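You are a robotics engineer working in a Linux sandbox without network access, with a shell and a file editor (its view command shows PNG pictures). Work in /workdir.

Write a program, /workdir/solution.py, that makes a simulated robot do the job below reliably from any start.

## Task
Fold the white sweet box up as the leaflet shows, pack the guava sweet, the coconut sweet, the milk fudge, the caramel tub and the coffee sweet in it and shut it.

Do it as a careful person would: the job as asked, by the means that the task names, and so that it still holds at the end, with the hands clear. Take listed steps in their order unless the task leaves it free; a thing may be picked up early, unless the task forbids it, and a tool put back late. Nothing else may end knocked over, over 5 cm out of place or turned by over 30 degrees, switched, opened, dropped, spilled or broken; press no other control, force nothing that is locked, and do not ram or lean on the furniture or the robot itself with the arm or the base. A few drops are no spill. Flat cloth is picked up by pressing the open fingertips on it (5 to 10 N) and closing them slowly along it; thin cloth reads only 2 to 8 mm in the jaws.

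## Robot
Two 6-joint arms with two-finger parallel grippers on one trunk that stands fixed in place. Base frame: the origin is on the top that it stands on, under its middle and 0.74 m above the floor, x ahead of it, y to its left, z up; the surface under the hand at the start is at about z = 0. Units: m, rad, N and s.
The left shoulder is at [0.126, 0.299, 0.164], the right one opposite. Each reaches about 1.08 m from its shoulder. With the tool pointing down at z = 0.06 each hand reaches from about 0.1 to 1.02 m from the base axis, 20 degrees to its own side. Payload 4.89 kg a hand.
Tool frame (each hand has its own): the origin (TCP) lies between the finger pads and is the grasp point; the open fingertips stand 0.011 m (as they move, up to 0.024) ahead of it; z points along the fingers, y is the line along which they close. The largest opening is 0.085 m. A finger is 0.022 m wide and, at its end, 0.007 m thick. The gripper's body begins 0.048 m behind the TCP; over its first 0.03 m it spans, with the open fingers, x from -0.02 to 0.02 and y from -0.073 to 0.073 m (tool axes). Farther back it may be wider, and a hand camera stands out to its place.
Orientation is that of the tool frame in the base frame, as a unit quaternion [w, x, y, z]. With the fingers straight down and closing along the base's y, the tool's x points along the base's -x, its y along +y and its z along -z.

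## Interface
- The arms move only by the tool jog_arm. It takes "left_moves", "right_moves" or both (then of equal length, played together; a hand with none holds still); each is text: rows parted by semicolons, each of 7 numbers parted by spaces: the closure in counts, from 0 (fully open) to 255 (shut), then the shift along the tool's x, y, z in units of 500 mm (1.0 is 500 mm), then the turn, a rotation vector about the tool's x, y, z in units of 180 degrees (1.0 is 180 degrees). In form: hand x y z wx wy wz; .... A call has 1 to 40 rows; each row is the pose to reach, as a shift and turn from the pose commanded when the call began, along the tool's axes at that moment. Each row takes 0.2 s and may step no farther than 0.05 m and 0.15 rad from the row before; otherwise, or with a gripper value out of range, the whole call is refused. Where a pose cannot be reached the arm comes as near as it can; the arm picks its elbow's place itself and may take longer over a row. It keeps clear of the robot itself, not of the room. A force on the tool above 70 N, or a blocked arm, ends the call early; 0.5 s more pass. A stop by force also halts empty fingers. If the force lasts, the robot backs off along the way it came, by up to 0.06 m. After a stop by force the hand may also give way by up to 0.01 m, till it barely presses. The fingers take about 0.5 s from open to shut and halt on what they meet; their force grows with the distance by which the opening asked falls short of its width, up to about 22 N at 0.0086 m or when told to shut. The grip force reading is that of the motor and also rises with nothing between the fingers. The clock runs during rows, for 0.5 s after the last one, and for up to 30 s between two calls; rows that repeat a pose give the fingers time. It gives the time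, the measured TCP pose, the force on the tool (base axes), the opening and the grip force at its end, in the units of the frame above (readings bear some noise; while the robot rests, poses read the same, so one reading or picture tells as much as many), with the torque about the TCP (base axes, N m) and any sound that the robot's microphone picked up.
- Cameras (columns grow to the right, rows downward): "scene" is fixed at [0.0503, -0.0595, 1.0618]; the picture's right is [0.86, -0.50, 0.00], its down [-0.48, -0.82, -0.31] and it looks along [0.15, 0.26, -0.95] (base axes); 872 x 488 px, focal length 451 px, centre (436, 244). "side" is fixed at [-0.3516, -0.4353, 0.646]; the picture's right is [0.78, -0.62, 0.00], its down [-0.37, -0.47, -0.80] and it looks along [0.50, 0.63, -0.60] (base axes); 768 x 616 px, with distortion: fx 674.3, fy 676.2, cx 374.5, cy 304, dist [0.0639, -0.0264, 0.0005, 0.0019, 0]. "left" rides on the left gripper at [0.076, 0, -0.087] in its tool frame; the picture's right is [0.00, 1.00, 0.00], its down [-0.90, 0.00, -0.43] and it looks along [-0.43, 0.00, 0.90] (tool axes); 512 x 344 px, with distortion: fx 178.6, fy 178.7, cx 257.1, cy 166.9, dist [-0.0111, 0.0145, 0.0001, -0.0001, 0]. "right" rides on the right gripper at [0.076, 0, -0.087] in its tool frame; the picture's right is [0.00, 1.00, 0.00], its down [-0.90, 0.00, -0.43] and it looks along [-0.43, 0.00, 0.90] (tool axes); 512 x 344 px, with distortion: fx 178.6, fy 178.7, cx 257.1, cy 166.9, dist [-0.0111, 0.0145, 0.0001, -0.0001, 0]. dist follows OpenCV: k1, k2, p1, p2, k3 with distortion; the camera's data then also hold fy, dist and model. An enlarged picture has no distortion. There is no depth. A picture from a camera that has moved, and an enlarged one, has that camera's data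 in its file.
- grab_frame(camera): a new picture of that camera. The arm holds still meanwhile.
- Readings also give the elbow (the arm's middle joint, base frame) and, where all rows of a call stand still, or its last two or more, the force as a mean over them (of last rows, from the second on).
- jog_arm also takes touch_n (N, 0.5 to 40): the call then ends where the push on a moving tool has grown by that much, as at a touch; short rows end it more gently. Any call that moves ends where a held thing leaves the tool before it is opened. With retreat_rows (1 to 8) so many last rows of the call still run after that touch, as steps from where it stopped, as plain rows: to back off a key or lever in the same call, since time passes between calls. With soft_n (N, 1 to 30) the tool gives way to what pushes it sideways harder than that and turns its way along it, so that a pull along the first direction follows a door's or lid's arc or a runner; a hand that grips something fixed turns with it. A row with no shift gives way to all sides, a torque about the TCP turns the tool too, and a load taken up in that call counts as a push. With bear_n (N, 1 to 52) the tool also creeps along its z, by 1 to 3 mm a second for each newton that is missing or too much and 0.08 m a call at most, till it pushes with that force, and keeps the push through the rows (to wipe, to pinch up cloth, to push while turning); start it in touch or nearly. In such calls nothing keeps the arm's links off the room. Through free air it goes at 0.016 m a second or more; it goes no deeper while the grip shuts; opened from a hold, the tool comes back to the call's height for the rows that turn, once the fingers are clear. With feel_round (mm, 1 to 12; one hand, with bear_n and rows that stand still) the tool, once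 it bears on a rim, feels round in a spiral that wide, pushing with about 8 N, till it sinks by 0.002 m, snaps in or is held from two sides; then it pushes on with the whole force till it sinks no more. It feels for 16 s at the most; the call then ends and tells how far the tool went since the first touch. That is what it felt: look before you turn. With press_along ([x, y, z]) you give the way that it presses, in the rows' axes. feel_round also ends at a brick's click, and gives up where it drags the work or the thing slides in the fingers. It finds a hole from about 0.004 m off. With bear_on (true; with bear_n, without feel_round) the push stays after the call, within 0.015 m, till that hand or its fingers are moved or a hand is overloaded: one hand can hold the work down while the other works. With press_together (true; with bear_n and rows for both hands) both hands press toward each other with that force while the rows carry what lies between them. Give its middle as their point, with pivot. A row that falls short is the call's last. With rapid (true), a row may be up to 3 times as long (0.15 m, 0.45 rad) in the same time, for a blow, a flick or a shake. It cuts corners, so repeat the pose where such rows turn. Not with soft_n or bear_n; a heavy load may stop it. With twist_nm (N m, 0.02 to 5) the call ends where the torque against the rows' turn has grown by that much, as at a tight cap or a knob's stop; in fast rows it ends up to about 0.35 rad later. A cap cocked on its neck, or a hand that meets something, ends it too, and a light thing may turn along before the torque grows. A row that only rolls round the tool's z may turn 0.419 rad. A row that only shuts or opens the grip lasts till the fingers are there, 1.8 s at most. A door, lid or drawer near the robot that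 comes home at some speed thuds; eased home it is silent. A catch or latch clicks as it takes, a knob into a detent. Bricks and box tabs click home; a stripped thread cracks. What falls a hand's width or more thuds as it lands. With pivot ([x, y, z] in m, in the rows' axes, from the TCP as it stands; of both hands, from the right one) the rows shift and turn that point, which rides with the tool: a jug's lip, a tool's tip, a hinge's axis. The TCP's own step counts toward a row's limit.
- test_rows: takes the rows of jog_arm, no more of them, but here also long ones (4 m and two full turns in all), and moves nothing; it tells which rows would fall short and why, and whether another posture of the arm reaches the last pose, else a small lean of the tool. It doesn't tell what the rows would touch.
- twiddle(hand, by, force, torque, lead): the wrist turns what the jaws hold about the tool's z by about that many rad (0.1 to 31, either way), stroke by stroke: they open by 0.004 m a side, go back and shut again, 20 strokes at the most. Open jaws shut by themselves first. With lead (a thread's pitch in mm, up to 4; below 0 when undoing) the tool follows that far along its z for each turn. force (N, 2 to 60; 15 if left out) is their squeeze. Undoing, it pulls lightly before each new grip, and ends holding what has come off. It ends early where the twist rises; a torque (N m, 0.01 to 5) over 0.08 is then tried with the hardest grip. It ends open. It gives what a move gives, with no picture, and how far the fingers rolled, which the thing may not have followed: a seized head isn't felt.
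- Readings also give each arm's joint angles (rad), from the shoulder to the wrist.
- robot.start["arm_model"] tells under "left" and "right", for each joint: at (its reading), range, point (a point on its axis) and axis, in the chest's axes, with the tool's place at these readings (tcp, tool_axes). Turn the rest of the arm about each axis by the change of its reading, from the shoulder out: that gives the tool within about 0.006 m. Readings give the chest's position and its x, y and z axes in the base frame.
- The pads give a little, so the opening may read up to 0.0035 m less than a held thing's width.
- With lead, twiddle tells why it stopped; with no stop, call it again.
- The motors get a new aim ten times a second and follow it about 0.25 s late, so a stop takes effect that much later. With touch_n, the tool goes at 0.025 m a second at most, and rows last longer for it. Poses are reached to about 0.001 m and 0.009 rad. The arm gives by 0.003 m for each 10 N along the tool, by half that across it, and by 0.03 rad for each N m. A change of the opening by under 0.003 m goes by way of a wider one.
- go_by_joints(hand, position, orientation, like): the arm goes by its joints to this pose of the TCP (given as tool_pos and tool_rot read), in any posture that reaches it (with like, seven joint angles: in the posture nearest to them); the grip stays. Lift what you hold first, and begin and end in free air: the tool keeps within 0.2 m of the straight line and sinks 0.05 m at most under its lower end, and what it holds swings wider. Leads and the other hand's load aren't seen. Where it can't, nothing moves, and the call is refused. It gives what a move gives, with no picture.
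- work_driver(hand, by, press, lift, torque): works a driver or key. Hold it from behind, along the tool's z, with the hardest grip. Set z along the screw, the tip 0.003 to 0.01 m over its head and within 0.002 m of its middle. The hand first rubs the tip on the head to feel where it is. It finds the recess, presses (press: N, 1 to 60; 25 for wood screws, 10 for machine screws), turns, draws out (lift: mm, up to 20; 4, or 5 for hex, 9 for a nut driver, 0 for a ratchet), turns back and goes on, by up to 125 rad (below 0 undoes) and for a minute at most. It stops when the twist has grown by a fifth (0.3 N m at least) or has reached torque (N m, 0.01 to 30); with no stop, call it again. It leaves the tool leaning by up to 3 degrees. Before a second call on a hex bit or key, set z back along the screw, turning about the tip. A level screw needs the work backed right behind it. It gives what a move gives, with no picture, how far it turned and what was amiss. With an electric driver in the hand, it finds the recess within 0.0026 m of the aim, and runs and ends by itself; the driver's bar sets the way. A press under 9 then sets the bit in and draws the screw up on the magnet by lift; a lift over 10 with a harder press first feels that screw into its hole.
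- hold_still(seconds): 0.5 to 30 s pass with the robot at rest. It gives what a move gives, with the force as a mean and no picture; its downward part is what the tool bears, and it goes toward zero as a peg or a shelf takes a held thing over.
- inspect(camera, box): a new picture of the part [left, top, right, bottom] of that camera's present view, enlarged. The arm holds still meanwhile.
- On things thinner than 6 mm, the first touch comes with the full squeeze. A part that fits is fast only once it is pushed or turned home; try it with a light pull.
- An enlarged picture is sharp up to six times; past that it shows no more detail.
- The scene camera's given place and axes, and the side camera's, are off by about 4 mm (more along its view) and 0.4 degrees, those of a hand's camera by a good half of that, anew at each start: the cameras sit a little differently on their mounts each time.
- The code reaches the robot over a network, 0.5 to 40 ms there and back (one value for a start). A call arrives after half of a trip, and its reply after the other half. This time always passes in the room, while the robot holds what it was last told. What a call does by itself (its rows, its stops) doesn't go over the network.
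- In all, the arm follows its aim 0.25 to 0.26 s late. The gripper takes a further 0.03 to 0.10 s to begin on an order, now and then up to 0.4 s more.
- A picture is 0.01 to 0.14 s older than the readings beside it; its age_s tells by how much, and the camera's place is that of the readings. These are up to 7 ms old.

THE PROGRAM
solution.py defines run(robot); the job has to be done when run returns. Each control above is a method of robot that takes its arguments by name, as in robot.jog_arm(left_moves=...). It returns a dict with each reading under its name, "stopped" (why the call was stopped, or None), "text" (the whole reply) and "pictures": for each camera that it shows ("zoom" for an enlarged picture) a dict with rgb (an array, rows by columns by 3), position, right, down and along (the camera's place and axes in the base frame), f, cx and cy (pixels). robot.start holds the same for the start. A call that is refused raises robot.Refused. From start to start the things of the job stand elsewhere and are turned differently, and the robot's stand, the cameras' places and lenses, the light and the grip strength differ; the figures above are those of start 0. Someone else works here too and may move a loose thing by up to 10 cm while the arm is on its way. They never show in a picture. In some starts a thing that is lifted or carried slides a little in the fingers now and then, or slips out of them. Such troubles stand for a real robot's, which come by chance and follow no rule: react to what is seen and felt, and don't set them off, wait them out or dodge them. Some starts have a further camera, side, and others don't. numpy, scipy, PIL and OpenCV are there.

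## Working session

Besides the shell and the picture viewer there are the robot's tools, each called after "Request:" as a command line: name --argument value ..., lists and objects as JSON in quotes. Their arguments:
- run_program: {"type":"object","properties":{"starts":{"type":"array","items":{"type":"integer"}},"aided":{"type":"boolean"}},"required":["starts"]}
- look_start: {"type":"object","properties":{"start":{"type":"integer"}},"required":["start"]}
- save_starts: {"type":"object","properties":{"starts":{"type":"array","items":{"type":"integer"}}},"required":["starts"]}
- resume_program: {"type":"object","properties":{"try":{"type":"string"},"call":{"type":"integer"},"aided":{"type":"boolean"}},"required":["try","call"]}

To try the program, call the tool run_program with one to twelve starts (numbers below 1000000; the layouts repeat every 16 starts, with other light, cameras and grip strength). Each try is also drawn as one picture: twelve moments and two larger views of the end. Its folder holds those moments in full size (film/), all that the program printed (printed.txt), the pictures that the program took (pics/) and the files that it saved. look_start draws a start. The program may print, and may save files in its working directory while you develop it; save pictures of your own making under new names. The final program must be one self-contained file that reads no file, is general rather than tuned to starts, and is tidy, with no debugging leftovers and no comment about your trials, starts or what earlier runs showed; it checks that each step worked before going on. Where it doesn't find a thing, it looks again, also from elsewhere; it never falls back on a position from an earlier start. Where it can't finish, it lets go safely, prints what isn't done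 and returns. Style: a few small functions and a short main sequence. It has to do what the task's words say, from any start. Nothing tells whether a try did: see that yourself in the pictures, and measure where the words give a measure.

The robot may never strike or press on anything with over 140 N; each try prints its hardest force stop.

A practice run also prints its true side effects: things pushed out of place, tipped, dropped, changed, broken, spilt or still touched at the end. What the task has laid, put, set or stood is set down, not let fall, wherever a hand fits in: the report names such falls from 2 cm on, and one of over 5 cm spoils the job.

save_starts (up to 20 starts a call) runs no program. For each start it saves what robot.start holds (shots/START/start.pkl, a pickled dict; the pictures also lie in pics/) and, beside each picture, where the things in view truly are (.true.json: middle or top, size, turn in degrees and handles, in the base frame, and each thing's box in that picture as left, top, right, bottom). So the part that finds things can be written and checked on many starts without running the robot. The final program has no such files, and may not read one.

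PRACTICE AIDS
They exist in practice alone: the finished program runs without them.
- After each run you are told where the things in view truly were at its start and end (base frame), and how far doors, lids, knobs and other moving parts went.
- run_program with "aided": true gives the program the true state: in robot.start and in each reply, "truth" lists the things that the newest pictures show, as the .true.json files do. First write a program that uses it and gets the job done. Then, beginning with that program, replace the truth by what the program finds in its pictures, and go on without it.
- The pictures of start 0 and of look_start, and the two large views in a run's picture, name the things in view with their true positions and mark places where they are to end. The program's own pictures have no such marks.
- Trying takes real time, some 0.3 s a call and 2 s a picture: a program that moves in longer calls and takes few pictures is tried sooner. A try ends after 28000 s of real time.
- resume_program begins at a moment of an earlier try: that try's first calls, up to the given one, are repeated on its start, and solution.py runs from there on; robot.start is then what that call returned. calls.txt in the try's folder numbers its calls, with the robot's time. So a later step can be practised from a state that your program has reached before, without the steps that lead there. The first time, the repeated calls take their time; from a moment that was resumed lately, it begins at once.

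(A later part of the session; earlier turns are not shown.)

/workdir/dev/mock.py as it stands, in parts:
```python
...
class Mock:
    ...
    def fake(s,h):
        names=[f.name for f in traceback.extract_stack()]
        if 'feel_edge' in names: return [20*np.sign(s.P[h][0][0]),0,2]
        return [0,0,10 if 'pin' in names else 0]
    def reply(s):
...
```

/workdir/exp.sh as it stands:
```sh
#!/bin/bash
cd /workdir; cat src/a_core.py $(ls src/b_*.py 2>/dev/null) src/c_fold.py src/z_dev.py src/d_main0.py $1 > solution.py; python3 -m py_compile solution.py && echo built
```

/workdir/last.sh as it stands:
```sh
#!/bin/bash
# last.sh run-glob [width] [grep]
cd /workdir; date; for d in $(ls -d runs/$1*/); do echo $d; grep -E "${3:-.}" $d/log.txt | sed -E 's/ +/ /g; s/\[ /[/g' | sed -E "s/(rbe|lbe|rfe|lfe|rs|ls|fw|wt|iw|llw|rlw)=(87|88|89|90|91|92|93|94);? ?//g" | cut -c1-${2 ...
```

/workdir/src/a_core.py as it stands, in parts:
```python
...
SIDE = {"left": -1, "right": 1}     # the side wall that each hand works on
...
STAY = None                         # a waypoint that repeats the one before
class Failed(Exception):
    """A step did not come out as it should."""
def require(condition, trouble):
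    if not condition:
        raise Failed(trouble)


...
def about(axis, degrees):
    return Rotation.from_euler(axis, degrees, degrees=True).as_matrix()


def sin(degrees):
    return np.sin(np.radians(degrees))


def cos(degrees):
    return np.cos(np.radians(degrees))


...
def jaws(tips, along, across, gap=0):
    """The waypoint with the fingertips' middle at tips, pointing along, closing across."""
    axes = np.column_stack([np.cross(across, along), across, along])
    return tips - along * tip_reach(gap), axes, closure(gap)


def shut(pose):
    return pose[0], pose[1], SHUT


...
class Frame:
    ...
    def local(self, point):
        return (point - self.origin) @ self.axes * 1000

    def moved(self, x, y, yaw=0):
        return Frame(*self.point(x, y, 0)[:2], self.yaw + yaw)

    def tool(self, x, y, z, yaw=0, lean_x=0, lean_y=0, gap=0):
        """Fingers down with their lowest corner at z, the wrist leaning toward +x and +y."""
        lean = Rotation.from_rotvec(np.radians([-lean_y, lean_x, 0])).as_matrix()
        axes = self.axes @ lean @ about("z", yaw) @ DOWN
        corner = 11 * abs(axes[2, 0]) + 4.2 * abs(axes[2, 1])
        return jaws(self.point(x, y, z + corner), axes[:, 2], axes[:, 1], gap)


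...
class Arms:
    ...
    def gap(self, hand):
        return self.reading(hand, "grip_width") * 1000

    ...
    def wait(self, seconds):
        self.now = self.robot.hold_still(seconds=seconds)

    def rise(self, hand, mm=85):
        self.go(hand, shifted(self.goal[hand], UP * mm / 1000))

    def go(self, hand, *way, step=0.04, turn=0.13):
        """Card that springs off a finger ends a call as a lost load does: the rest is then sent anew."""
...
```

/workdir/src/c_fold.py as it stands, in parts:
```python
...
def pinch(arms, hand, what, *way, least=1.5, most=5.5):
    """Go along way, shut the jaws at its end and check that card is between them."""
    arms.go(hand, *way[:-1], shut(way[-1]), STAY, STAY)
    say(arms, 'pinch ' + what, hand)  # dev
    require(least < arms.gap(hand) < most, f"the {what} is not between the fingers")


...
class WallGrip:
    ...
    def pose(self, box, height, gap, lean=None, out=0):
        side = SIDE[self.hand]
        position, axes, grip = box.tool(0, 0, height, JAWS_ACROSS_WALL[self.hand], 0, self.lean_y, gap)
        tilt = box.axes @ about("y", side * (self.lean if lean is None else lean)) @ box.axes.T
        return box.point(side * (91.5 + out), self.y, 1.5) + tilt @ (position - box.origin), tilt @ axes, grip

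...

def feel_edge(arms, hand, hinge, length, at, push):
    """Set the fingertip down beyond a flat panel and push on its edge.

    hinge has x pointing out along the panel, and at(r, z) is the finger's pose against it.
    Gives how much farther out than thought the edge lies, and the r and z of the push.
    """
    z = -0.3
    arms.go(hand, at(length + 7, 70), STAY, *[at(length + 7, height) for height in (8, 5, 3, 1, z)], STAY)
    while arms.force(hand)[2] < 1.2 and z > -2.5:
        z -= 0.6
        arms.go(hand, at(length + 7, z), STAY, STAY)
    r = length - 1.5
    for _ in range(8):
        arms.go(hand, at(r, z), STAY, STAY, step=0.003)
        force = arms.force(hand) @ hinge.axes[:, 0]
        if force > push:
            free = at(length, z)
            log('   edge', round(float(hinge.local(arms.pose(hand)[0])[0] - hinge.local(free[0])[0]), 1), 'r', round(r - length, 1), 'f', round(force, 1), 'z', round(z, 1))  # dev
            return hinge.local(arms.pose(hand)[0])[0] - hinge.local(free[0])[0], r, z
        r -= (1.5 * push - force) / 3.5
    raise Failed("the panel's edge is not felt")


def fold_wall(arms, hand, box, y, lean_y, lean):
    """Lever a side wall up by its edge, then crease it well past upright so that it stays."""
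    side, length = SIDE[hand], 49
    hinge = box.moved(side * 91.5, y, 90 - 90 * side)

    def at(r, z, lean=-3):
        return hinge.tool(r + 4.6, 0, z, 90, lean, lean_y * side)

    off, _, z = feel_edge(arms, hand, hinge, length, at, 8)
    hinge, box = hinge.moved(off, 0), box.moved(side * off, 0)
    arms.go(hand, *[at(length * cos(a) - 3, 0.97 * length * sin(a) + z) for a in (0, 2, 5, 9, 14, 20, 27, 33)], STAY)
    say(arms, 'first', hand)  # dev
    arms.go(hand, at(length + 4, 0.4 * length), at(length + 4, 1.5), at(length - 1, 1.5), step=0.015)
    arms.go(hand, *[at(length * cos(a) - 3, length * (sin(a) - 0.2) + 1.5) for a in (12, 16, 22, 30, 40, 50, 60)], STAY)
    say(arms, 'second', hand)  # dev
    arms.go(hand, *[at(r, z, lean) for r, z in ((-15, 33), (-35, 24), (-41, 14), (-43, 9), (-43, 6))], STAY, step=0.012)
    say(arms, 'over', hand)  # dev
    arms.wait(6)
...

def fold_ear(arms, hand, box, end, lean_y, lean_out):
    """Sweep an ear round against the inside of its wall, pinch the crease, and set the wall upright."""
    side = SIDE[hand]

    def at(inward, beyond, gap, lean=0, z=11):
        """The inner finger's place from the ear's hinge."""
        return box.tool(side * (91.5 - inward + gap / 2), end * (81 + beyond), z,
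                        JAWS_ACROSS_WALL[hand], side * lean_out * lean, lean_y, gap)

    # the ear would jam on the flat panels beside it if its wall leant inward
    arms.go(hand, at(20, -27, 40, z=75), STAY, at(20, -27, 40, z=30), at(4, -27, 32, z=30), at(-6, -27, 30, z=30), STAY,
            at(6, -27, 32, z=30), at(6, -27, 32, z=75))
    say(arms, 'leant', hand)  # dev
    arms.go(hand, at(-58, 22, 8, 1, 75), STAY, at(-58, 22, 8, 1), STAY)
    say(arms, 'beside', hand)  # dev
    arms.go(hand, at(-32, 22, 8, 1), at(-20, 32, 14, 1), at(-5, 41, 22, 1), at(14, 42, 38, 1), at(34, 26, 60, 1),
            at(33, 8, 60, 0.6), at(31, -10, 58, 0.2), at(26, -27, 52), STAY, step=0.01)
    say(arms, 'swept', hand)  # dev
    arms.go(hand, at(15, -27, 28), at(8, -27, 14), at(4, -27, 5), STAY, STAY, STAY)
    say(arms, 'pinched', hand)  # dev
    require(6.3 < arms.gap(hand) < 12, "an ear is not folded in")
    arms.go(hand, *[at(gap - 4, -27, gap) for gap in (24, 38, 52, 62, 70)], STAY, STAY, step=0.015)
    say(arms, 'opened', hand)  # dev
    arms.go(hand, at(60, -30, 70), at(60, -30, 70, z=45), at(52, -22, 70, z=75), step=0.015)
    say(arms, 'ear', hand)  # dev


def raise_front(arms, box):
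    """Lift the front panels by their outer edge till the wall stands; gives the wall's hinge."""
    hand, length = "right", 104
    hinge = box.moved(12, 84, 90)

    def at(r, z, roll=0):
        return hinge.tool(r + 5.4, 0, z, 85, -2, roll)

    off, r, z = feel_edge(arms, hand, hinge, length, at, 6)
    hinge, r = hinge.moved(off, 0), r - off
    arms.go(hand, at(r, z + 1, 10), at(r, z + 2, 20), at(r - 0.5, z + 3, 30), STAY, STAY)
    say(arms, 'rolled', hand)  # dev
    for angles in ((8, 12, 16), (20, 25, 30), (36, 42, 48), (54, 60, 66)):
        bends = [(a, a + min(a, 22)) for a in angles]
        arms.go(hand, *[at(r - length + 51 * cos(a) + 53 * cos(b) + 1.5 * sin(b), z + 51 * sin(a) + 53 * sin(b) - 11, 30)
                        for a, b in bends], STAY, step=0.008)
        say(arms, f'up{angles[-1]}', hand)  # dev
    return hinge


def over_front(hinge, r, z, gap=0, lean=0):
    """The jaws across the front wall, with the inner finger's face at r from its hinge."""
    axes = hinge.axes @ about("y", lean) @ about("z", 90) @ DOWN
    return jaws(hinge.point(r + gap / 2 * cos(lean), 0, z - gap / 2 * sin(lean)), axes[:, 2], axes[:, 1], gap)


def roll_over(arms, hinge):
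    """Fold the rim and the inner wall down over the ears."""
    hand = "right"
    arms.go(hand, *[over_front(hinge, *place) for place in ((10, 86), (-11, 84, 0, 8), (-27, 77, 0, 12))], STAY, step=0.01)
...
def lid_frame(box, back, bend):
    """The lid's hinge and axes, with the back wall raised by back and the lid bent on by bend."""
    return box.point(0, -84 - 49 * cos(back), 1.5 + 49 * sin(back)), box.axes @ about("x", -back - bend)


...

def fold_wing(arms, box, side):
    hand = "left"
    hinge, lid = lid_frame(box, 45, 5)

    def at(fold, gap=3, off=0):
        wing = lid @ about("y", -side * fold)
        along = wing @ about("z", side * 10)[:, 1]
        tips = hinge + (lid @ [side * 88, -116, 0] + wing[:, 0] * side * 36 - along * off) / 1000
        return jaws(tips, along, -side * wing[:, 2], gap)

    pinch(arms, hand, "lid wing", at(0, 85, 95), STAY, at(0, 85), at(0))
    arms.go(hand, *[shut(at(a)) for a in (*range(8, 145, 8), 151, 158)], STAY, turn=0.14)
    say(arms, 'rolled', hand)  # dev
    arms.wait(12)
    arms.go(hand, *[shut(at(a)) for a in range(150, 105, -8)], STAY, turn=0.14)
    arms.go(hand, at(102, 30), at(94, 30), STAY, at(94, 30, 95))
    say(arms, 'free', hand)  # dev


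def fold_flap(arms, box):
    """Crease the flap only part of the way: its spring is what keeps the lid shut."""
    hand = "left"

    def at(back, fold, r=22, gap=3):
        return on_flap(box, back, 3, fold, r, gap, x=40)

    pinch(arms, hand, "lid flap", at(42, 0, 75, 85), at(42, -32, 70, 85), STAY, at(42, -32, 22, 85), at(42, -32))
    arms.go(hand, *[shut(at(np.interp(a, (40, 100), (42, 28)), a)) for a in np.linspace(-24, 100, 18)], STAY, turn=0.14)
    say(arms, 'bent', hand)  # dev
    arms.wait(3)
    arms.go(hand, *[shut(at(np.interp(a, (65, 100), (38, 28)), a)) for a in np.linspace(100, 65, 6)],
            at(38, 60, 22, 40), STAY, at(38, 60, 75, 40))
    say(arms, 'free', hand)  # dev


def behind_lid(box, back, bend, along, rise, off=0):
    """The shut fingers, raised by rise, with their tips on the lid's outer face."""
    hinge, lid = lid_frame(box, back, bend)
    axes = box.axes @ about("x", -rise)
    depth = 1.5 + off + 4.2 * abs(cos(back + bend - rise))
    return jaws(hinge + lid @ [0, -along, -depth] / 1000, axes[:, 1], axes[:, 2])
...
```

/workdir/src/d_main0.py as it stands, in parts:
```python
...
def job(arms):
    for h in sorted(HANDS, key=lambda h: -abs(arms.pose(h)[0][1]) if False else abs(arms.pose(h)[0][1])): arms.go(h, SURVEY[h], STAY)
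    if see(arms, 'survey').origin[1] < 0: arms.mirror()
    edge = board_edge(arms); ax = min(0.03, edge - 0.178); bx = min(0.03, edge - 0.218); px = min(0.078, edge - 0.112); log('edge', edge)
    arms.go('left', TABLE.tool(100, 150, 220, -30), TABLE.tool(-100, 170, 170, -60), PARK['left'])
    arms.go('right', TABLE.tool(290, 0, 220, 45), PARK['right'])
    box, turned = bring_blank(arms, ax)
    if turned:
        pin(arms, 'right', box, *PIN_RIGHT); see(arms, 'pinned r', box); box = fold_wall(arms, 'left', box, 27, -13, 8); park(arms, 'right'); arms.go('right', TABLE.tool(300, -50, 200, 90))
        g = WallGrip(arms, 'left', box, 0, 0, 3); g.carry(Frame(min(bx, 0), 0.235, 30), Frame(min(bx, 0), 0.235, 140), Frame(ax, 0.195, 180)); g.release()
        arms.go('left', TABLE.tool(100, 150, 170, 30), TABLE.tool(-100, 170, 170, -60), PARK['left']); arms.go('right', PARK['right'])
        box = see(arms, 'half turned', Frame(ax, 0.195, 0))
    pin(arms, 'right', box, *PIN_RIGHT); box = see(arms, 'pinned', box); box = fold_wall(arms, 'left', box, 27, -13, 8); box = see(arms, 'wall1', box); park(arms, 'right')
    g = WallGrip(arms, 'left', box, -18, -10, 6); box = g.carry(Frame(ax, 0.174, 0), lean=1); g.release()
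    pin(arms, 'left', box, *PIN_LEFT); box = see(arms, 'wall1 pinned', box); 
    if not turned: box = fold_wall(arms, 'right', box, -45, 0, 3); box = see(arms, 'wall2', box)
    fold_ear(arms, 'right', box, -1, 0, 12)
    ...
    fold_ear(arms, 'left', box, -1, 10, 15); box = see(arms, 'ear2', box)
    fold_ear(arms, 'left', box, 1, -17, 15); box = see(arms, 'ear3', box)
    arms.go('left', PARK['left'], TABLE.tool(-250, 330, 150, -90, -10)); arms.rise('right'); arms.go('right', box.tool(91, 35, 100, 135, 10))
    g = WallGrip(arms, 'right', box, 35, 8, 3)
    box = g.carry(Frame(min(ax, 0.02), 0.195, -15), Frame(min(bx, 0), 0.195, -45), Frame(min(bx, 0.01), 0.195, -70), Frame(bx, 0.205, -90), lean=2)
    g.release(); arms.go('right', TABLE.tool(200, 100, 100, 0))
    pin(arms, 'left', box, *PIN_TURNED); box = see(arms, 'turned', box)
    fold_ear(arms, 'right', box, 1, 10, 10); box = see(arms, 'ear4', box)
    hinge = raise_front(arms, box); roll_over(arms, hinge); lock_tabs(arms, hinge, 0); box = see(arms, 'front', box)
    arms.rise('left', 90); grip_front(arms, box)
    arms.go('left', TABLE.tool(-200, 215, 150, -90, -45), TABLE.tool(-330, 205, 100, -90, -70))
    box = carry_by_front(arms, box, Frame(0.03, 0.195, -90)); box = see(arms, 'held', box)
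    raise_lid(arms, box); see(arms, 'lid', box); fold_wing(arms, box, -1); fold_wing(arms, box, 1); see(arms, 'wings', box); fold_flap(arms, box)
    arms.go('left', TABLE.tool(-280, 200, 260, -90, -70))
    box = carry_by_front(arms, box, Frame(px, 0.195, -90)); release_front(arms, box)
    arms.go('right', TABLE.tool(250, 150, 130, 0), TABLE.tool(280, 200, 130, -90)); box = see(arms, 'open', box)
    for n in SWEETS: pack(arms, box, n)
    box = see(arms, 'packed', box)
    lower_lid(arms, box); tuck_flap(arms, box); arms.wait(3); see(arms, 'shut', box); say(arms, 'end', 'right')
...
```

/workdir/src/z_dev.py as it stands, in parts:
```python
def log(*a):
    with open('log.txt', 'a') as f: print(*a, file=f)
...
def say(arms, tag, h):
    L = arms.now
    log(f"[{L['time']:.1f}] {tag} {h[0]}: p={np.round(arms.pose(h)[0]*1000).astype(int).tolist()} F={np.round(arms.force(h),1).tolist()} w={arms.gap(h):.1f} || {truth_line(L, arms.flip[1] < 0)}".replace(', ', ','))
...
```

```bash
cd /workdir; ./last.sh 048 150 'MOVED|FAIL|end |!'
```

```text
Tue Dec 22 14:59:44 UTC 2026
runs/048_start0/
FAILED an ear is not folded in
[100.9] end r: p=[121,120,35] F=[-0.3,-0.7,-0.1] w=4.9 || BOX [31,176,2] 0 t0; rbe=-44; rfe=-44; 
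[100.9] end l: p=[-14,186,28] F=[-2.7,3.9,27.4] w=0.1 || BOX [31,176,2] 0 t0; rbe=-44; rfe=-44; 
runs/048_start1/
FAILED the panel's edge is not felt
[192.2] end r: p=[213,194,27] F=[1.8,1.1,7.1] w=0.0 || BOX [39,202,1] -90 t0; 
[192.2] end l: p=[-47,214,24] F=[-3.0,1.1,27.5] w=0.0 || BOX [39,202,1] -90 t0; 
runs/048_start10/
 [216.4] ! heard: click, click
MOVED coconut sweet [0.315 0.26 0. ] [0.31 0.324 0. ] 38
FAILED the lid does not come down
[391.5] end r: p=[187,194,42] F=[1.0,-0.8,-0.6] w=0.0 || BOX [78,192,1] -89 t0; l=41; lf=55; rlw=80; 
[391.5] end l: p=[30,194,125] F=[-8.0,2.9,19.6] w=0.0 || BOX [78,192,1] -89 t0; l=41; lf=55; rlw=80; 
runs/048_start2/
FAILED the tabs do not click home
[237.2] end r: p=[79,195,97] F=[0.2,-0.7,-0.4] w=30.0 || BOX [0,203,1] -90 t0; 
[237.2] end l: p=[-83,213,24] F=[-1.9,-0.1,26.1] w=0.3 || BOX [0,203,1] -90 t0; 
runs/048_start3/
 [209.9] ! stopped in row 3 (right hand): the held thing left the tool; the commanded pose is now the measured one
 [217.9] ! heard: click, click
FAILED the lid does not come down
[388.4] end r: p=[187,194,44] F=[-0.1,-0.3,-0.2] w=0.0 || BOX [78,190,1] -90 t0; l=41; lf=55; llw=85; rlw=83; 
[388.4] end l: p=[29,195,126] F=[-10.7,3.1,25.1] w=0.1 || BOX [78,190,1] -90 t0; l=41; lf=55; llw=85; rlw=83; 
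runs/048_start9/
 [240.6] ! heard: click, click
FAILED the lid does not come down
[412.2] end r: p=[188,195,43] F=[2.4,-0.1,-0.4] w=0.1 || BOX [78,192,1] -90 t0; l=41; lf=55; llw=83; rlw=86; 
[412.2] end l: p=[29,195,126] F=[-7.5,3.1,20.8] w=0.1 || BOX [78,192,1] -90 t0; l=41; lf=55; llw=83; rlw=86; 
```

```bash
cd /workdir; ./last.sh 048_start0 130 | sed -n '/pin l/,/leant/p'; ./last.sh 048_start1/ 130 2>/dev/null| tail -4; ./last.sh 048_start1 130 | grep -B6 "FAILED the panel"; ./last.sh 048_start2 130 | sed -n '/ear r/,/up30/p' | tail -6; ./last.sh 048 130 ' edge|first|rolled r|up16' | cut -c1-100 | sed -E 's/p=\[[^]]*\]//; s/w=[0-9.]+ \|\| BOX \[[^]]*\]//'
```

```text
[66.7] pin l: p=[-15,187,28] F=[-5.5,7.1,28.7] w=0.1 || BOX [30,177,2] 0 t0; rbe=-44; rfe=-44; 
 edge 0.7 r -3.1 f 8.6 z -0.9
[75.4] first r: p=[164,129,49] F=[-0.3,0.4,-0.1] w=0.2 || BOX [30,177,2] 0 t0; rbe=-44; rfe=-44; 
[79.1] second r: p=[147,128,58] F=[0.3,0.5,0.1] w=0.2 || BOX [30,176,2] 0 t0; rbe=-44; rfe=-44; 
[81.4] over r: p=[86,129,31] F=[-1.1,-0.9,-0.1] w=0.2 || BOX [31,176,2] 0 t0; rbe=-44; rfe=-44; 
[89.9] set r: p=[141,129,100] F=[0.8,0.2,0.3] w=0.2 || BOX [31,176,2] 0 t0; rbe=-44; rfe=-44; 
[93.0] leant r: p=[133,120,99] F=[0.0,0.4,0.1] w=31.4 || BOX [31,176,2] 0 t0; rbe=-44; rfe=-44; 
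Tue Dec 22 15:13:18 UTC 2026
runs/048_start1/film/
runs/048_start1/pics/
[166.7] leant r: p=[88,103,100] F=[-0.3,-0.1,0.5] w=32.1 || BOX [37,202,1] -91 t0; l=-1; lfe=-43; ls=83; 
[168.4] beside r: p=[136,47,32] F=[-0.7,-0.5,-0.2] w=8.1 || BOX [38,202,1] -91 t0; l=-1; lfe=-43; ls=83; 
[172.6] swept r: p=[86,114,33] F=[0.0,0.6,0.5] w=52.1 || BOX [38,202,1] -90 t0; l=-1; lfe=148; 
[174.5] pinched r: p=[87,114,37] F=[-0.6,-1.0,-0.4] w=9.7 || BOX [38,202,2] -90 t0; l=-1; lfe=172; 
[176.4] opened r: p=[87,145,30] F=[-0.7,-1.2,1.2] w=70.2 || BOX [39,202,1] -90 t0; 
[178.3] ear r: p=[91,129,93] F=[-0.1,-0.1,-0.2] w=70.0 || BOX [39,202,1] -90 t0; l=-1; 
FAILED the panel's edge is not felt
[170.4] opened r: p=[51,145,28] F=[0.0,0.4,-0.1] w=70.3 || BOX [0,204,1] -90 t0; 
[172.3] ear r: p=[57,131,92] F=[0.3,-0.7,0.0] w=70.3 || BOX [0,204,1] -90 t0; l=-1; 
 edge 4.1 r -1.5 f 14.1 z -0.3
[180.5] rolled r: p=[184,205,29] F=[0.0,0.9,2.1] w=0.0 || BOX [-1,203,1] -90 t0; 
[182.2] up16 r: p=[176,205,57] F=[-0.4,-0.2,-0.5] w=0.0 || BOX [-1,203,1] -90 t0; 
[184.2] up30 r: p=[159,206,81] F=[0.5,0.8,-0.2] w=0.0 || BOX [0,203,1] -90 t0; 
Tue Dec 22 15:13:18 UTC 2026
runs/048_start0/
 edge 1.2 r -1.5 f 9.9 z -2.7
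[38.1] first l:  F=[-11.3,3.3,1.1]  -8 t0; rs=31
 edge 0.7 r -3.1 f 8.6 z -0.9
[75.4] first r:  F=[-0.3,0.4,-0.1]  0 t0; rbe=-44; rfe=-44; 
runs/048_start1/
 edge 0.9 r -1.5 f 9.2 z -2.7
[33.4] first l:  F=[0.4,-0.1,0.0]  -1 t0; rs=6
 edge 1.1 r -2.8 f 9.0 z -1.5
[71.8] first r:  F=[11.3,-3.9,1.5]  0 t0; ls=30; rbe=-44; rfe=-
FAILED the panel's edge is not felt
runs/048_start10/
 edge 1.1 r -1.5 f 10.8 z -2.7
[39.0] first l:  F=[-12.1,1.5,2.2]  1 t0; rs=32
 edge 0.6 r -3.2 f 9.5 z -0.9
[77.0] first r:  F=[9.7,-1.5,1.5]  0 t0; ls=31; rfe=-44; 
 edge 1.8 r -1.5 f 7.3 z -0.3
[190.2] rolled r:  F=[5.8,0.3,0.4]  -90 t0; fw=2; iw=1; wt=2
[192.0] up16 r:  F=[7.8,-1.6,2.4]  -90 t0; fw=9; iw=11; wt=12
runs/048_start2/
 edge 1.3 r -1.5 f 8.6 z -0.9
[29.4] first l:  F=[0.8,0.3,-0.3]  -19 t0; rs=6
 edge 0.9 r -2.8 f 11.5 z -0.9
[67.1] first r:  F=[9.9,-1.0,0.2]  -1 t0; ls=29; rbe=-44; rfe=-
 edge 4.1 r -1.5 f 14.1 z -0.3
[180.5] rolled r:  F=[0.0,0.9,2.1]  -90 t0; 
[182.2] up16 r:  F=[-0.4,-0.2,-0.5]  -90 t0; 
runs/048_start3/
 edge 0.5 r -2.7 f 12.4 z -2.7
[39.9] first l:  F=[-13.8,4.1,3.1]  -6 t0; rs=32
 edge 0.7 r -1.5 f 9.5 z -0.9
[75.7] first r:  F=[10.8,-2.4,1.0]  0 t0; ls=31; rbe=-44; rfe=-
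 edge 2.1 r -1.5 f 8.6 z -0.9
[189.5] rolled r:  F=[6.2,-0.7,0.0]  -91 t0; fw=1; iw=2; wt=2
[191.2] up16 r:  F=[9.7,-3.6,2.5]  -91 t0; fw=8; iw=11; wt=12
runs/048_start9/
 edge 0.0 r -2.7 f 11.0 z -0.9
[31.4] first l:  F=[-0.4,-0.4,0.8]  180 t0; rs=5
 edge 1.3 r -1.5 f 13.0 z -0.9
[82.7] first l:  F=[-0.7,0.5,-0.2]  -1 t0; ls=5; rbe=-44; rfe=
 edge 1.9 r -1.5 f 11.8 z -0.3
[211.3] rolled r:  F=[8.1,-2.4,-0.2]  -90 t0; fw=1; iw=2; wt=2
[213.1] up16 r:  F=[10.1,-0.7,1.9]  -90 t0; fw=8; iw=12; wt=13
```

```bash
cd /workdir; ./last.sh 048 150 'wing l|rolled l|free l' | head -24;  ./last.sh 046_start6 150 'wing l|rolled l|free l'
```

```text
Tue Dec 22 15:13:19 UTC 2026
runs/048_start0/
runs/048_start1/
runs/048_start10/
[242.5] free l: p=[-243,197,218] F=[0.3,-0.4,0.0] w=84.8 || BOX [31,194,2] -90 t0; l=6; lf=-10; 
[245.2] pinch lid wing l: p=[-178,324,142] F=[-0.1,1.2,-0.6] w=2.6 || BOX [31,194,2] -90 t0; l=6; lf=-10; 
[249.9] rolled l: p=[-168,247,152] F=[-2.5,3.1,0.9] w=6.8 || BOX [32,194,3] -91 t1; l=3; lf=-33; rlw=141; 
[266.5] free l: p=[-195,280,251] F=[0.7,0.9,0.2] w=30.1 || BOX [31,194,2] -90 t0; lf=-15; rlw=84; 
[270.8] pinch lid wing l: p=[-179,68,143] F=[-1.3,-0.6,1.2] w=2.9 || BOX [31,194,2] -90 t0; l=6; lf=-15; 
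[275.6] rolled l: p=[-168,143,153] F=[-3.7,-3.9,1.6] w=6.9 || BOX [32,195,2] -90 t0; l=1; lf=-50; llw=145; 
[292.1] free l: p=[-195,112,251] F=[-0.4,0.1,-0.3] w=30.2 || BOX [31,194,2] -90 t0; lf=-28; 
[307.6] free l: p=[-195,155,230] F=[0.1,0.6,-0.6] w=40.2 || BOX [31,194,2] -90 t0; l=6; lf=55; 
runs/048_start2/
runs/048_start3/
[243.9] free l: p=[-240,195,218] F=[-0.7,-1.0,0.0] w=85.2 || BOX [30,190,2] -90 t0; l=6; lf=-11; 
[246.6] pinch lid wing l: p=[-177,324,141] F=[-0.3,1.2,0.1] w=2.9 || BOX [30,190,2] -90 t0; l=5; lf=-11; 
[251.3] rolled l: p=[-167,246,152] F=[1.2,-0.1,-0.8] w=5.2 || BOX [30,192,3] -91 t1; l=5; lf=-26; rlw=141; 
[267.9] free l: p=[-193,281,248] F=[0.7,-0.4,-0.5] w=29.9 || BOX [30,191,2] -90 t0; lf=-16; rlw=84; 
[272.2] pinch lid wing l: p=[-179,66,142] F=[0.4,0.1,-0.3] w=2.3 || BOX [29,191,2] -90 t0; l=5; lf=-15; 
[276.9] rolled l: p=[-168,144,153] F=[-3.1,-4.6,1.7] w=8.1 || BOX [31,193,2] -91 t0; l=-2; lf=-54; llw=143; 
[293.4] free l: p=[-195,112,250] F=[0.2,-0.1,0.4] w=29.9 || BOX [30,191,2] -90 t0; lf=-31; llw=85; 
[308.9] free l: p=[-193,156,227] F=[0.3,0.3,-0.6] w=40.0 || BOX [29,191,2] -90 t0; l=4; lf=55; llw=85; 
runs/048_start9/
[266.5] free l: p=[-241,195,220] F=[-0.6,0.6,-0.1] w=85.3 || BOX [29,192,2] -90 t0; l=1; lf=-9; 
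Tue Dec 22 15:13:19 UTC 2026
runs/046_start6/
[240.2] free l: p=[-242,196,219] F=[0.7,-0.6,0.3] w=85.1 || BOX [30,192,2] -90 t0; lf=-9; 
[242.9] pinch lid wing l: p=[-179,323,144] F=[-0.2,-0.4,1.2] w=2.8 || BOX [30,193,2] -90 t0; l=3; lf=-9; 
[247.6] rolled l: p=[-169,246,153] F=[-2.8,3.6,2.7] w=5.0 || BOX [31,193,2] -91 t0; l=2; lf=-45; rlw=148; 
[264.3] free l: p=[-194,280,252] F=[0.7,0.1,0.4] w=30.0 || BOX [30,192,2] -90 t0; lf=-25; 
[268.6] pinch lid wing l: p=[-179,66,144] F=[-0.7,0.2,0.6] w=2.9 || BOX [30,192,2] -90 t0; l=3; lf=-25; 
[273.3] rolled l: p=[-168,142,154] F=[-3.8,-4.9,3.8] w=5.1 || BOX [31,193,2] -90 t0; lf=-61; llw=151; 
[289.8] free l: p=[-196,111,249] F=[-0.7,0.4,0.2] w=29.9 || BOX [30,192,2] -90 t0; lf=-34; 
[305.3] free l: p=[-195,155,230] F=[0.1,0.5,-0.9] w=40.0 || BOX [30,192,2] -90 t0; lf=56; 
```

```bash
cd /workdir; python3 - <<'E'
s=open('src/c_fold.py').read()
old=s[s.index("def feel_edge("):s.index("def fold_ear(")]
new='''def feel_edge(arms, hand, hinge, length, at, push):
    """Set the fingertip down beyond a flat panel and push on its edge.

    hinge has x pointing out along the panel, and at(r, z) is the finger's pose against it.
    Gives how much farther out than thought the edge lies and the r and z of the push, or None.
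    """
    z = -0.3
    arms.go(hand, at(length + 7, 70), STAY, *[at(length + 7, height) for height in (8, 5, 3, 1, z)], STAY, STAY, STAY)
    while arms.force(hand)[2] < 1.6 and z > -2.5:
        z -= 0.6
        arms.go(hand, at(length + 7, z), STAY, STAY, STAY)
    r = length - 1.5
    while r > length - 14:
        arms.go(hand, at(r, z), STAY, STAY, step=0.003)
        force = arms.force(hand) @ hinge.axes[:, 0]
        if force > push:
            free = at(length, z)
            log('   edge', round(float(hinge.local(arms.pose(hand)[0])[0] - hinge.local(free[0])[0]), 1), 'r', round(r - length, 1), 'f', round(force, 1), 'z', round(z, 1))  # dev
            return hinge.local(arms.pose(hand)[0])[0] - hinge.local(free[0])[0], r, z
        r -= (1.5 * push - force) / 3.5
    say(arms, 'no edge', hand)  # dev
    return None


def fold_wall(arms, hand, box, y, lean_y, lean):
    """Lever a side wall up by its edge, then crease it well past upright so that it stays."""
    side, length = SIDE[hand], 49

    def at(r, z, lean=-3):
        return hinge.tool(r + 4.6, 0, z, 90, lean, lean_y * side)

    for attempt in range(5):
        hinge = box.moved(side * 91.5, y + (0, 4, -4)[attempt % 3], 90 - 90 * side)
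        edge = feel_edge(arms, hand, hinge, length, at, 8)
        if edge:
            hinge, z = hinge.moved(edge[0], 0), edge[2]
            arms.go(hand, *[at(length * cos(a) - 3, 0.97 * length * sin(a) + z) for a in (0, 2, 5, 9, 14, 20, 27, 33)], STAY)
            say(arms, 'first', hand)  # dev
            arms.go(hand, at(length + 4, 0.4 * length), at(length + 4, 1.5), at(length - 1, 1.5), step=0.015)
            arms.go(hand, *[at(length * cos(a) - 3, length * (sin(a) - 0.2) + 1.5) for a in (12, 16, 22, 30, 40, 50, 60)], STAY)
            say(arms, 'second', hand)  # dev
            if np.linalg.norm(arms.force(hand)) > 5:
                break
        arms.rise(hand, 30)
    else:
        raise Failed("a side wall does not come up")
    arms.go(hand, *[at(r, z, lean) for r, z in ((-15, 33), (-35, 24), (-41, 14), (-43, 9), (-43, 6))], STAY, step=0.012)
    say(arms, 'over', hand)  # dev
    require(arms.force(hand)[2] > 8, "a side wall is not creased")
    arms.wait(6)
    arms.go(hand, *[at(r, z, lean) for r, z in ((-35, 24), (-12, 34), (12, 36), (12, 75))], step=0.02)
    say(arms, 'set', hand)  # dev


'''
s=s.replace(old,new)
old=s[s.index("def raise_front("):s.index("def over_front(")]
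new='''def raise_front(arms, box):
    """Lift the front panels by their outer edge till the wall stands."""
    hand, length = "right", 104

    def at(r, z, roll=0):
        return hinge.tool(r + 5.4, 0, z, 85, -2, roll)

    def lift(r, z):
        arms.go(hand, at(r, z + 1, 10), at(r, z + 2, 20), at(r - 0.5, z + 3, 30), STAY, STAY)
        say(arms, 'rolled', hand)  # dev
        for angles in ((8, 12, 16), (20, 25, 30), (36, 42, 48), (54, 60, 66)):
            bends = [(a, a + min(a, 22)) for a in angles]
            arms.go(hand, *[at(r - length + 51 * cos(a) + 53 * cos(b) + 1.5 * sin(b), z + 51 * sin(a) + 53 * sin(b) - 11, 30)
                            for a, b in bends], STAY, STAY, STAY, step=0.008)
            say(arms, f'up{angles[-1]}', hand)  # dev
            if angles[-1] <= 30 and np.linalg.norm(arms.force(hand)) < 2.5:
                return False
        return True

    for attempt in range(5):
        hinge = box.moved((12, 7, 15)[attempt % 3], 84, 90)
        edge = feel_edge(arms, hand, hinge, length, at, 6 + attempt / 2)
        if edge and lift(*edge[1:]):
            return
        arms.rise(hand, 30)
    raise Failed("the front wall does not come up")


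'''
s=s.replace(old,new)
old=s[s.index("def fold_wing("):s.index("def fold_flap(")]
new='''def fold_wing(arms, box, side):
    """Turn a wing up between the fingers, as far as they fit under it."""
    hand = "left"
    hinge, lid = lid_frame(box, 45, 5)

    def at(fold, gap=3, off=0):
        wing = lid @ about("y", -side * fold)
        along = wing @ about("z", side * 10)[:, 1]
        tips = hinge + (lid @ [side * 88, -116, 0] + wing[:, 0] * side * 36 - along * off) / 1000
        return jaws(tips, along, -side * wing[:, 2], gap)

    pinch(arms, hand, "lid wing", at(0, 85, 95), STAY, at(0, 85), at(0))
    arms.go(hand, *[shut(at(a)) for a in range(8, 145, 8)], STAY, turn=0.14)
    say(arms, 'rolled', hand)  # dev
    arms.go(hand, *[shut(at(a)) for a in range(136, 95, -8)], STAY, turn=0.14)
    arms.go(hand, at(92, 30), at(84, 30), STAY, at(84, 30, 95))
    say(arms, 'free', hand)  # dev


PHI = 45  # dev


def crease_wing(arms, box, side):
    """Push the standing wing over from the lid's corner and pinch it flat on the lid."""
    hand = "left"
    hinge, lid = lid_frame(box, 38, 5)
    along = lid @ about("z", side * PHI)[:, 1]

    def at(inward, above, below, off=0):
        tips = hinge + (lid @ [side * (88 - inward), -112, (above - below) / 2] - along * off) / 1000
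        return jaws(tips, along, -side * lid[:, 2], above + below)

    arms.go(hand, at(-22, 22, 18, 70), STAY, at(-22, 22, 18), STAY)
    say(arms, 'beside', hand)  # dev
    arms.go(hand, at(0, 22, 18), at(8, 22, 8), at(16, 23, 0), at(20, 18, 0), STAY, STAY, step=0.006)
    say(arms, 'swept', hand)  # dev
    arms.go(hand, at(20, 10, 1), at(20, 3.5, 1.5), STAY, STAY, STAY)
    say(arms, 'pinched', hand)  # dev
    require(6 < arms.gap(hand) < 13, "a lid wing is not creased")
    arms.go(hand, at(20, 20, 4), at(8, 24, 12), at(-22, 24, 18), STAY, at(-22, 24, 18, 70), step=0.015)
    say(arms, 'creased', hand)  # dev


'''
s=s.replace(old,new)
open('src/c_fold.py','w').write(s)
s=open('src/d_main0.py').read()
s=s.replace("box = fold_wall(","fold_wall(").replace("hinge = raise_front(arms, box);","raise_front(arms, box); hinge = box.moved(12, 84, 90);")
s=s.replace("fold_wing(arms, box, -1); fold_wing(arms, box, 1);","fold_wing(arms, box, -1); crease_wing(arms, box, -1); fold_wing(arms, box, 1); crease_wing(arms, box, 1);")
open('src/d_main0.py','w').write(s)
s=open('dev/mock.py').read()
s=s.replace("return [0,0,10 if 'pin' in names else 0]","return [0,0,10 if {'pin','fold_wall','raise_front'}&set(names) else 0]")
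open('dev/mock.py','w').write(s)
E
for phi in 35 45 55; do sed -i -E "s/^PHI = [0-9]+/PHI = $phi/" src/c_fold.py; ./exp.sh;  LIM=0.06 python3 dev/mock.py 3 2>&1 | grep -E "wing|FAIL|Error|flap" | cut -c1-150; done
```

```text
built
TIGHT 97 (0.054, 'cam/w1', 'left', 10, ((-0.148), (0.284), (0.169))) ['job:700', 'fold_wing:474']
TIGHT 98 (0.055, 'cam/w1', 'left', 5, ((-0.148), (0.279), (0.169))) ['job:700', 'fold_wing:476']
TIGHT 99 (0.054, 'cam/w1', 'left', 0, ((-0.147), (0.282), (0.168))) ['job:700', 'fold_wing:477']
TIGHT 100 (-0.5, 'J1', 'left', 10, ((-0.226), (0.352), (0.168))) ['job:700', 'crease_wing:494']
TIGHT 101 (0.059, 'palm/fore', 'left', 7, ((-0.181), (0.281), (0.13))) ['job:700', 'crease_wing:496']
TIGHT 103 (-0.5, 'J1', 'left', 8, ((-0.219), (0.35), (0.154))) ['job:700', 'crease_wing:501']
TIGHT 104 (-0.5, 'J1', 'left', 0, ((-0.228), (0.345), (0.163))) ['job:700', 'fold_wing:473', 'pinch:216']
TIGHT 105 (0.039, 'w1/tube', 'left', 3, ((-0.162), (0.073), (0.157))) ['job:700', 'fold_wing:474']
TIGHT 106 (0.043, 'cam/w1', 'left', 3, ((-0.15), (0.122), (0.167))) ['job:700', 'fold_wing:476']
TIGHT 107 (0.046, 'cam/w1', 'left', 0, ((-0.147), (0.108), (0.168))) ['job:700', 'fold_wing:477']
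TIGHT 108 (0.031, 'w1/tube', 'left', 3, ((-0.206), (0.078), (0.221))) ['job:700', 'crease_wing:494']
TIGHT 109 (0.044, 'fore/tube', 'left', 0, ((-0.186), (0.078), (0.122))) ['job:700', 'crease_wing:496']
TIGHT 110 (0.057, 'fore/tube', 'left', 0, ((-0.186), (0.113), (0.125))) ['job:700', 'crease_wing:498']
TIGHT 111 (0.042, 'fore/tube', 'left', 3, ((-0.186), (0.072), (0.122))) ['job:700', 'crease_wing:501']
TIGHT 112 (0.043, 'fore/tube', 'left', 2, ((-0.232), (0.047), (0.167))) ['job:700', 'fold_flap:512', 'pinch:216']
TIGHT 155 (0.032, 'f1/f2(o)', 'right', 4, ((0.13), (0.195), (0.123))) ['job:706', 'tuck_flap:567']
TIGHT 156 (0.043, 'palm/table', 'left', 3, ((-0.043), (0.195), (0.046))) ['job:706', 'tuck_flap:569']
TIGHT 165 (0.059, 'cam/base(o)', 'right', 8, ((0.121), (0.195), (0.096))) ['job:706', 'tuck_flap:573']
TIGHT 169 (0.047, 'palm/table', 'left', 0, ((-0.063), (0.195), (0.05))) ['job:706', 'tuck_flap:578']
built
TIGHT 97 (0.054, 'cam/w1', 'left', 10, ((-0.148), (0.284), (0.169))) ['job:700', 'fold_wing:474']
TIGHT 98 (0.055, 'cam/w1', 'left', 5, ((-0.148), (0.279), (0.169))) ['job:700', 'fold_wing:476']
TIGHT 99 (0.054, 'cam/w1', 'left', 0, ((-0.147), (0.282), (0.168))) ['job:700', 'fold_wing:477']
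TIGHT 100 (-0.5, 'J1', 'left', 8, ((-0.214), (0.35), (0.178))) ['job:700', 'crease_wing:494']
TIGHT 101 (0.046, 'palm/fore', 'left', 7, ((-0.179), (0.284), (0.128))) ['job:700', 'crease_wing:496']
TIGHT 102 (0.047, 'palm/fore', 'left', 0, ((-0.184), (0.28), (0.123))) ['job:700', 'crease_wing:498']
TIGHT 103 (-0.5, 'J1', 'left', 3, ((-0.184), (0.321), (0.121))) ['job:700', 'crease_wing:501']
TIGHT 104 (-0.5, 'J1', 'left', 0, ((-0.22), (0.357), (0.157))) ['job:700', 'fold_wing:473', 'pinch:216']
TIGHT 105 (0.039, 'w1/tube', 'left', 3, ((-0.162), (0.073), (0.157))) ['job:700', 'fold_wing:474']
TIGHT 106 (0.043, 'cam/w1', 'left', 3, ((-0.15), (0.122), (0.167))) ['job:700', 'fold_wing:476']
TIGHT 107 (0.046, 'cam/w1', 'left', 0, ((-0.147), (0.108), (0.168))) ['job:700', 'fold_wing:477']
TIGHT 108 (0.016, 'fore/tube', 'left', 8, ((-0.214), (0.04), (0.178))) ['job:700', 'crease_wing:494']
TIGHT 109 (0.021, 'fore/tube', 'left', 0, ((-0.185), (0.075), (0.12))) ['job:700', 'crease_wing:496']
TIGHT 110 (0.032, 'fore/tube', 'left', 0, ((-0.184), (0.11), (0.123))) ['job:700', 'crease_wing:498']
TIGHT 111 (0.018, 'fore/tube', 'left', 3, ((-0.184), (0.069), (0.121))) ['job:700', 'crease_wing:501']
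TIGHT 112 (0.013, 'fore/tube', 'left', 3, ((-0.227), (0.042), (0.163))) ['job:700', 'fold_flap:512', 'pinch:216']
TIGHT 155 (0.032, 'f1/f2(o)', 'right', 4, ((0.13), (0.195), (0.123))) ['job:706', 'tuck_flap:567']
TIGHT 156 (0.043, 'palm/table', 'left', 3, ((-0.043), (0.195), (0.046))) ['job:706', 'tuck_flap:569']
TIGHT 165 (0.059, 'cam/base(o)', 'right', 8, ((0.121), (0.195), (0.096))) ['job:706', 'tuck_flap:573']
TIGHT 169 (0.047, 'palm/table', 'left', 0, ((-0.063), (0.195), (0.05))) ['job:706', 'tuck_flap:578']
built
TIGHT 97 (0.054, 'cam/w1', 'left', 10, ((-0.148), (0.284), (0.169))) ['job:700', 'fold_wing:474']
TIGHT 98 (0.055, 'cam/w1', 'left', 5, ((-0.148), (0.279), (0.169))) ['job:700', 'fold_wing:476']
TIGHT 99 (0.054, 'cam/w1', 'left', 0, ((-0.147), (0.282), (0.168))) ['job:700', 'fold_wing:477']
TIGHT 100 (-0.6, 'jump J1', 'left', 11, ((-0.211), (0.373), (0.154))) ['job:700', 'crease_wing:494']
TIGHT 101 (-0.5, 'J1', 'left', 0, ((-0.182), (0.318), (0.118))) ['job:700', 'crease_wing:496']
TIGHT 102 (0.035, 'palm/fore', 'left', 0, ((-0.182), (0.283), (0.121))) ['job:700', 'crease_wing:498']
TIGHT 103 (-0.6, 'jump J1', 'left', 7, ((-0.199), (0.357), (0.135))) ['job:700', 'crease_wing:501']
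TIGHT 104 (-0.6, 'jump J1', 'left', 1, ((-0.213), (0.353), (0.151))) ['job:700', 'fold_wing:473', 'pinch:216']
TIGHT 105 (0.039, 'w1/tube', 'left', 3, ((-0.162), (0.073), (0.157))) ['job:700', 'fold_wing:474']
TIGHT 106 (0.043, 'cam/w1', 'left', 3, ((-0.15), (0.122), (0.167))) ['job:700', 'fold_wing:476']
TIGHT 107 (0.046, 'cam/w1', 'left', 0, ((-0.147), (0.108), (0.168))) ['job:700', 'fold_wing:477']
TIGHT 108 (-0.008, 'fore/tube', 'left', 9, ((-0.208), (0.031), (0.17))) ['job:700', 'crease_wing:494']
TIGHT 109 (-0.002, 'fore/tube', 'left', 0, ((-0.182), (0.072), (0.118))) ['job:700', 'crease_wing:496']
TIGHT 110 (0.008, 'fore/tube', 'left', 0, ((-0.182), (0.107), (0.121))) ['job:700', 'crease_wing:498']
TIGHT 111 (-0.004, 'fore/tube', 'left', 3, ((-0.182), (0.067), (0.119))) ['job:700', 'crease_wing:501']
TIGHT 112 (-0.016, 'fore/tube', 'left', 4, ((-0.221), (0.039), (0.158))) ['job:700', 'fold_flap:512', 'pinch:216']
TIGHT 155 (0.032, 'f1/f2(o)', 'right', 4, ((0.13), (0.195), (0.123))) ['job:706', 'tuck_flap:567']
TIGHT 156 (0.043, 'palm/table', 'left', 3, ((-0.043), (0.195), (0.046))) ['job:706', 'tuck_flap:569']
TIGHT 165 (0.059, 'cam/base(o)', 'right', 8, ((0.121), (0.195), (0.096))) ['job:706', 'tuck_flap:573']
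TIGHT 169 (0.047, 'palm/table', 'left', 0, ((-0.063), (0.195), (0.05))) ['job:706', 'tuck_flap:578']
```

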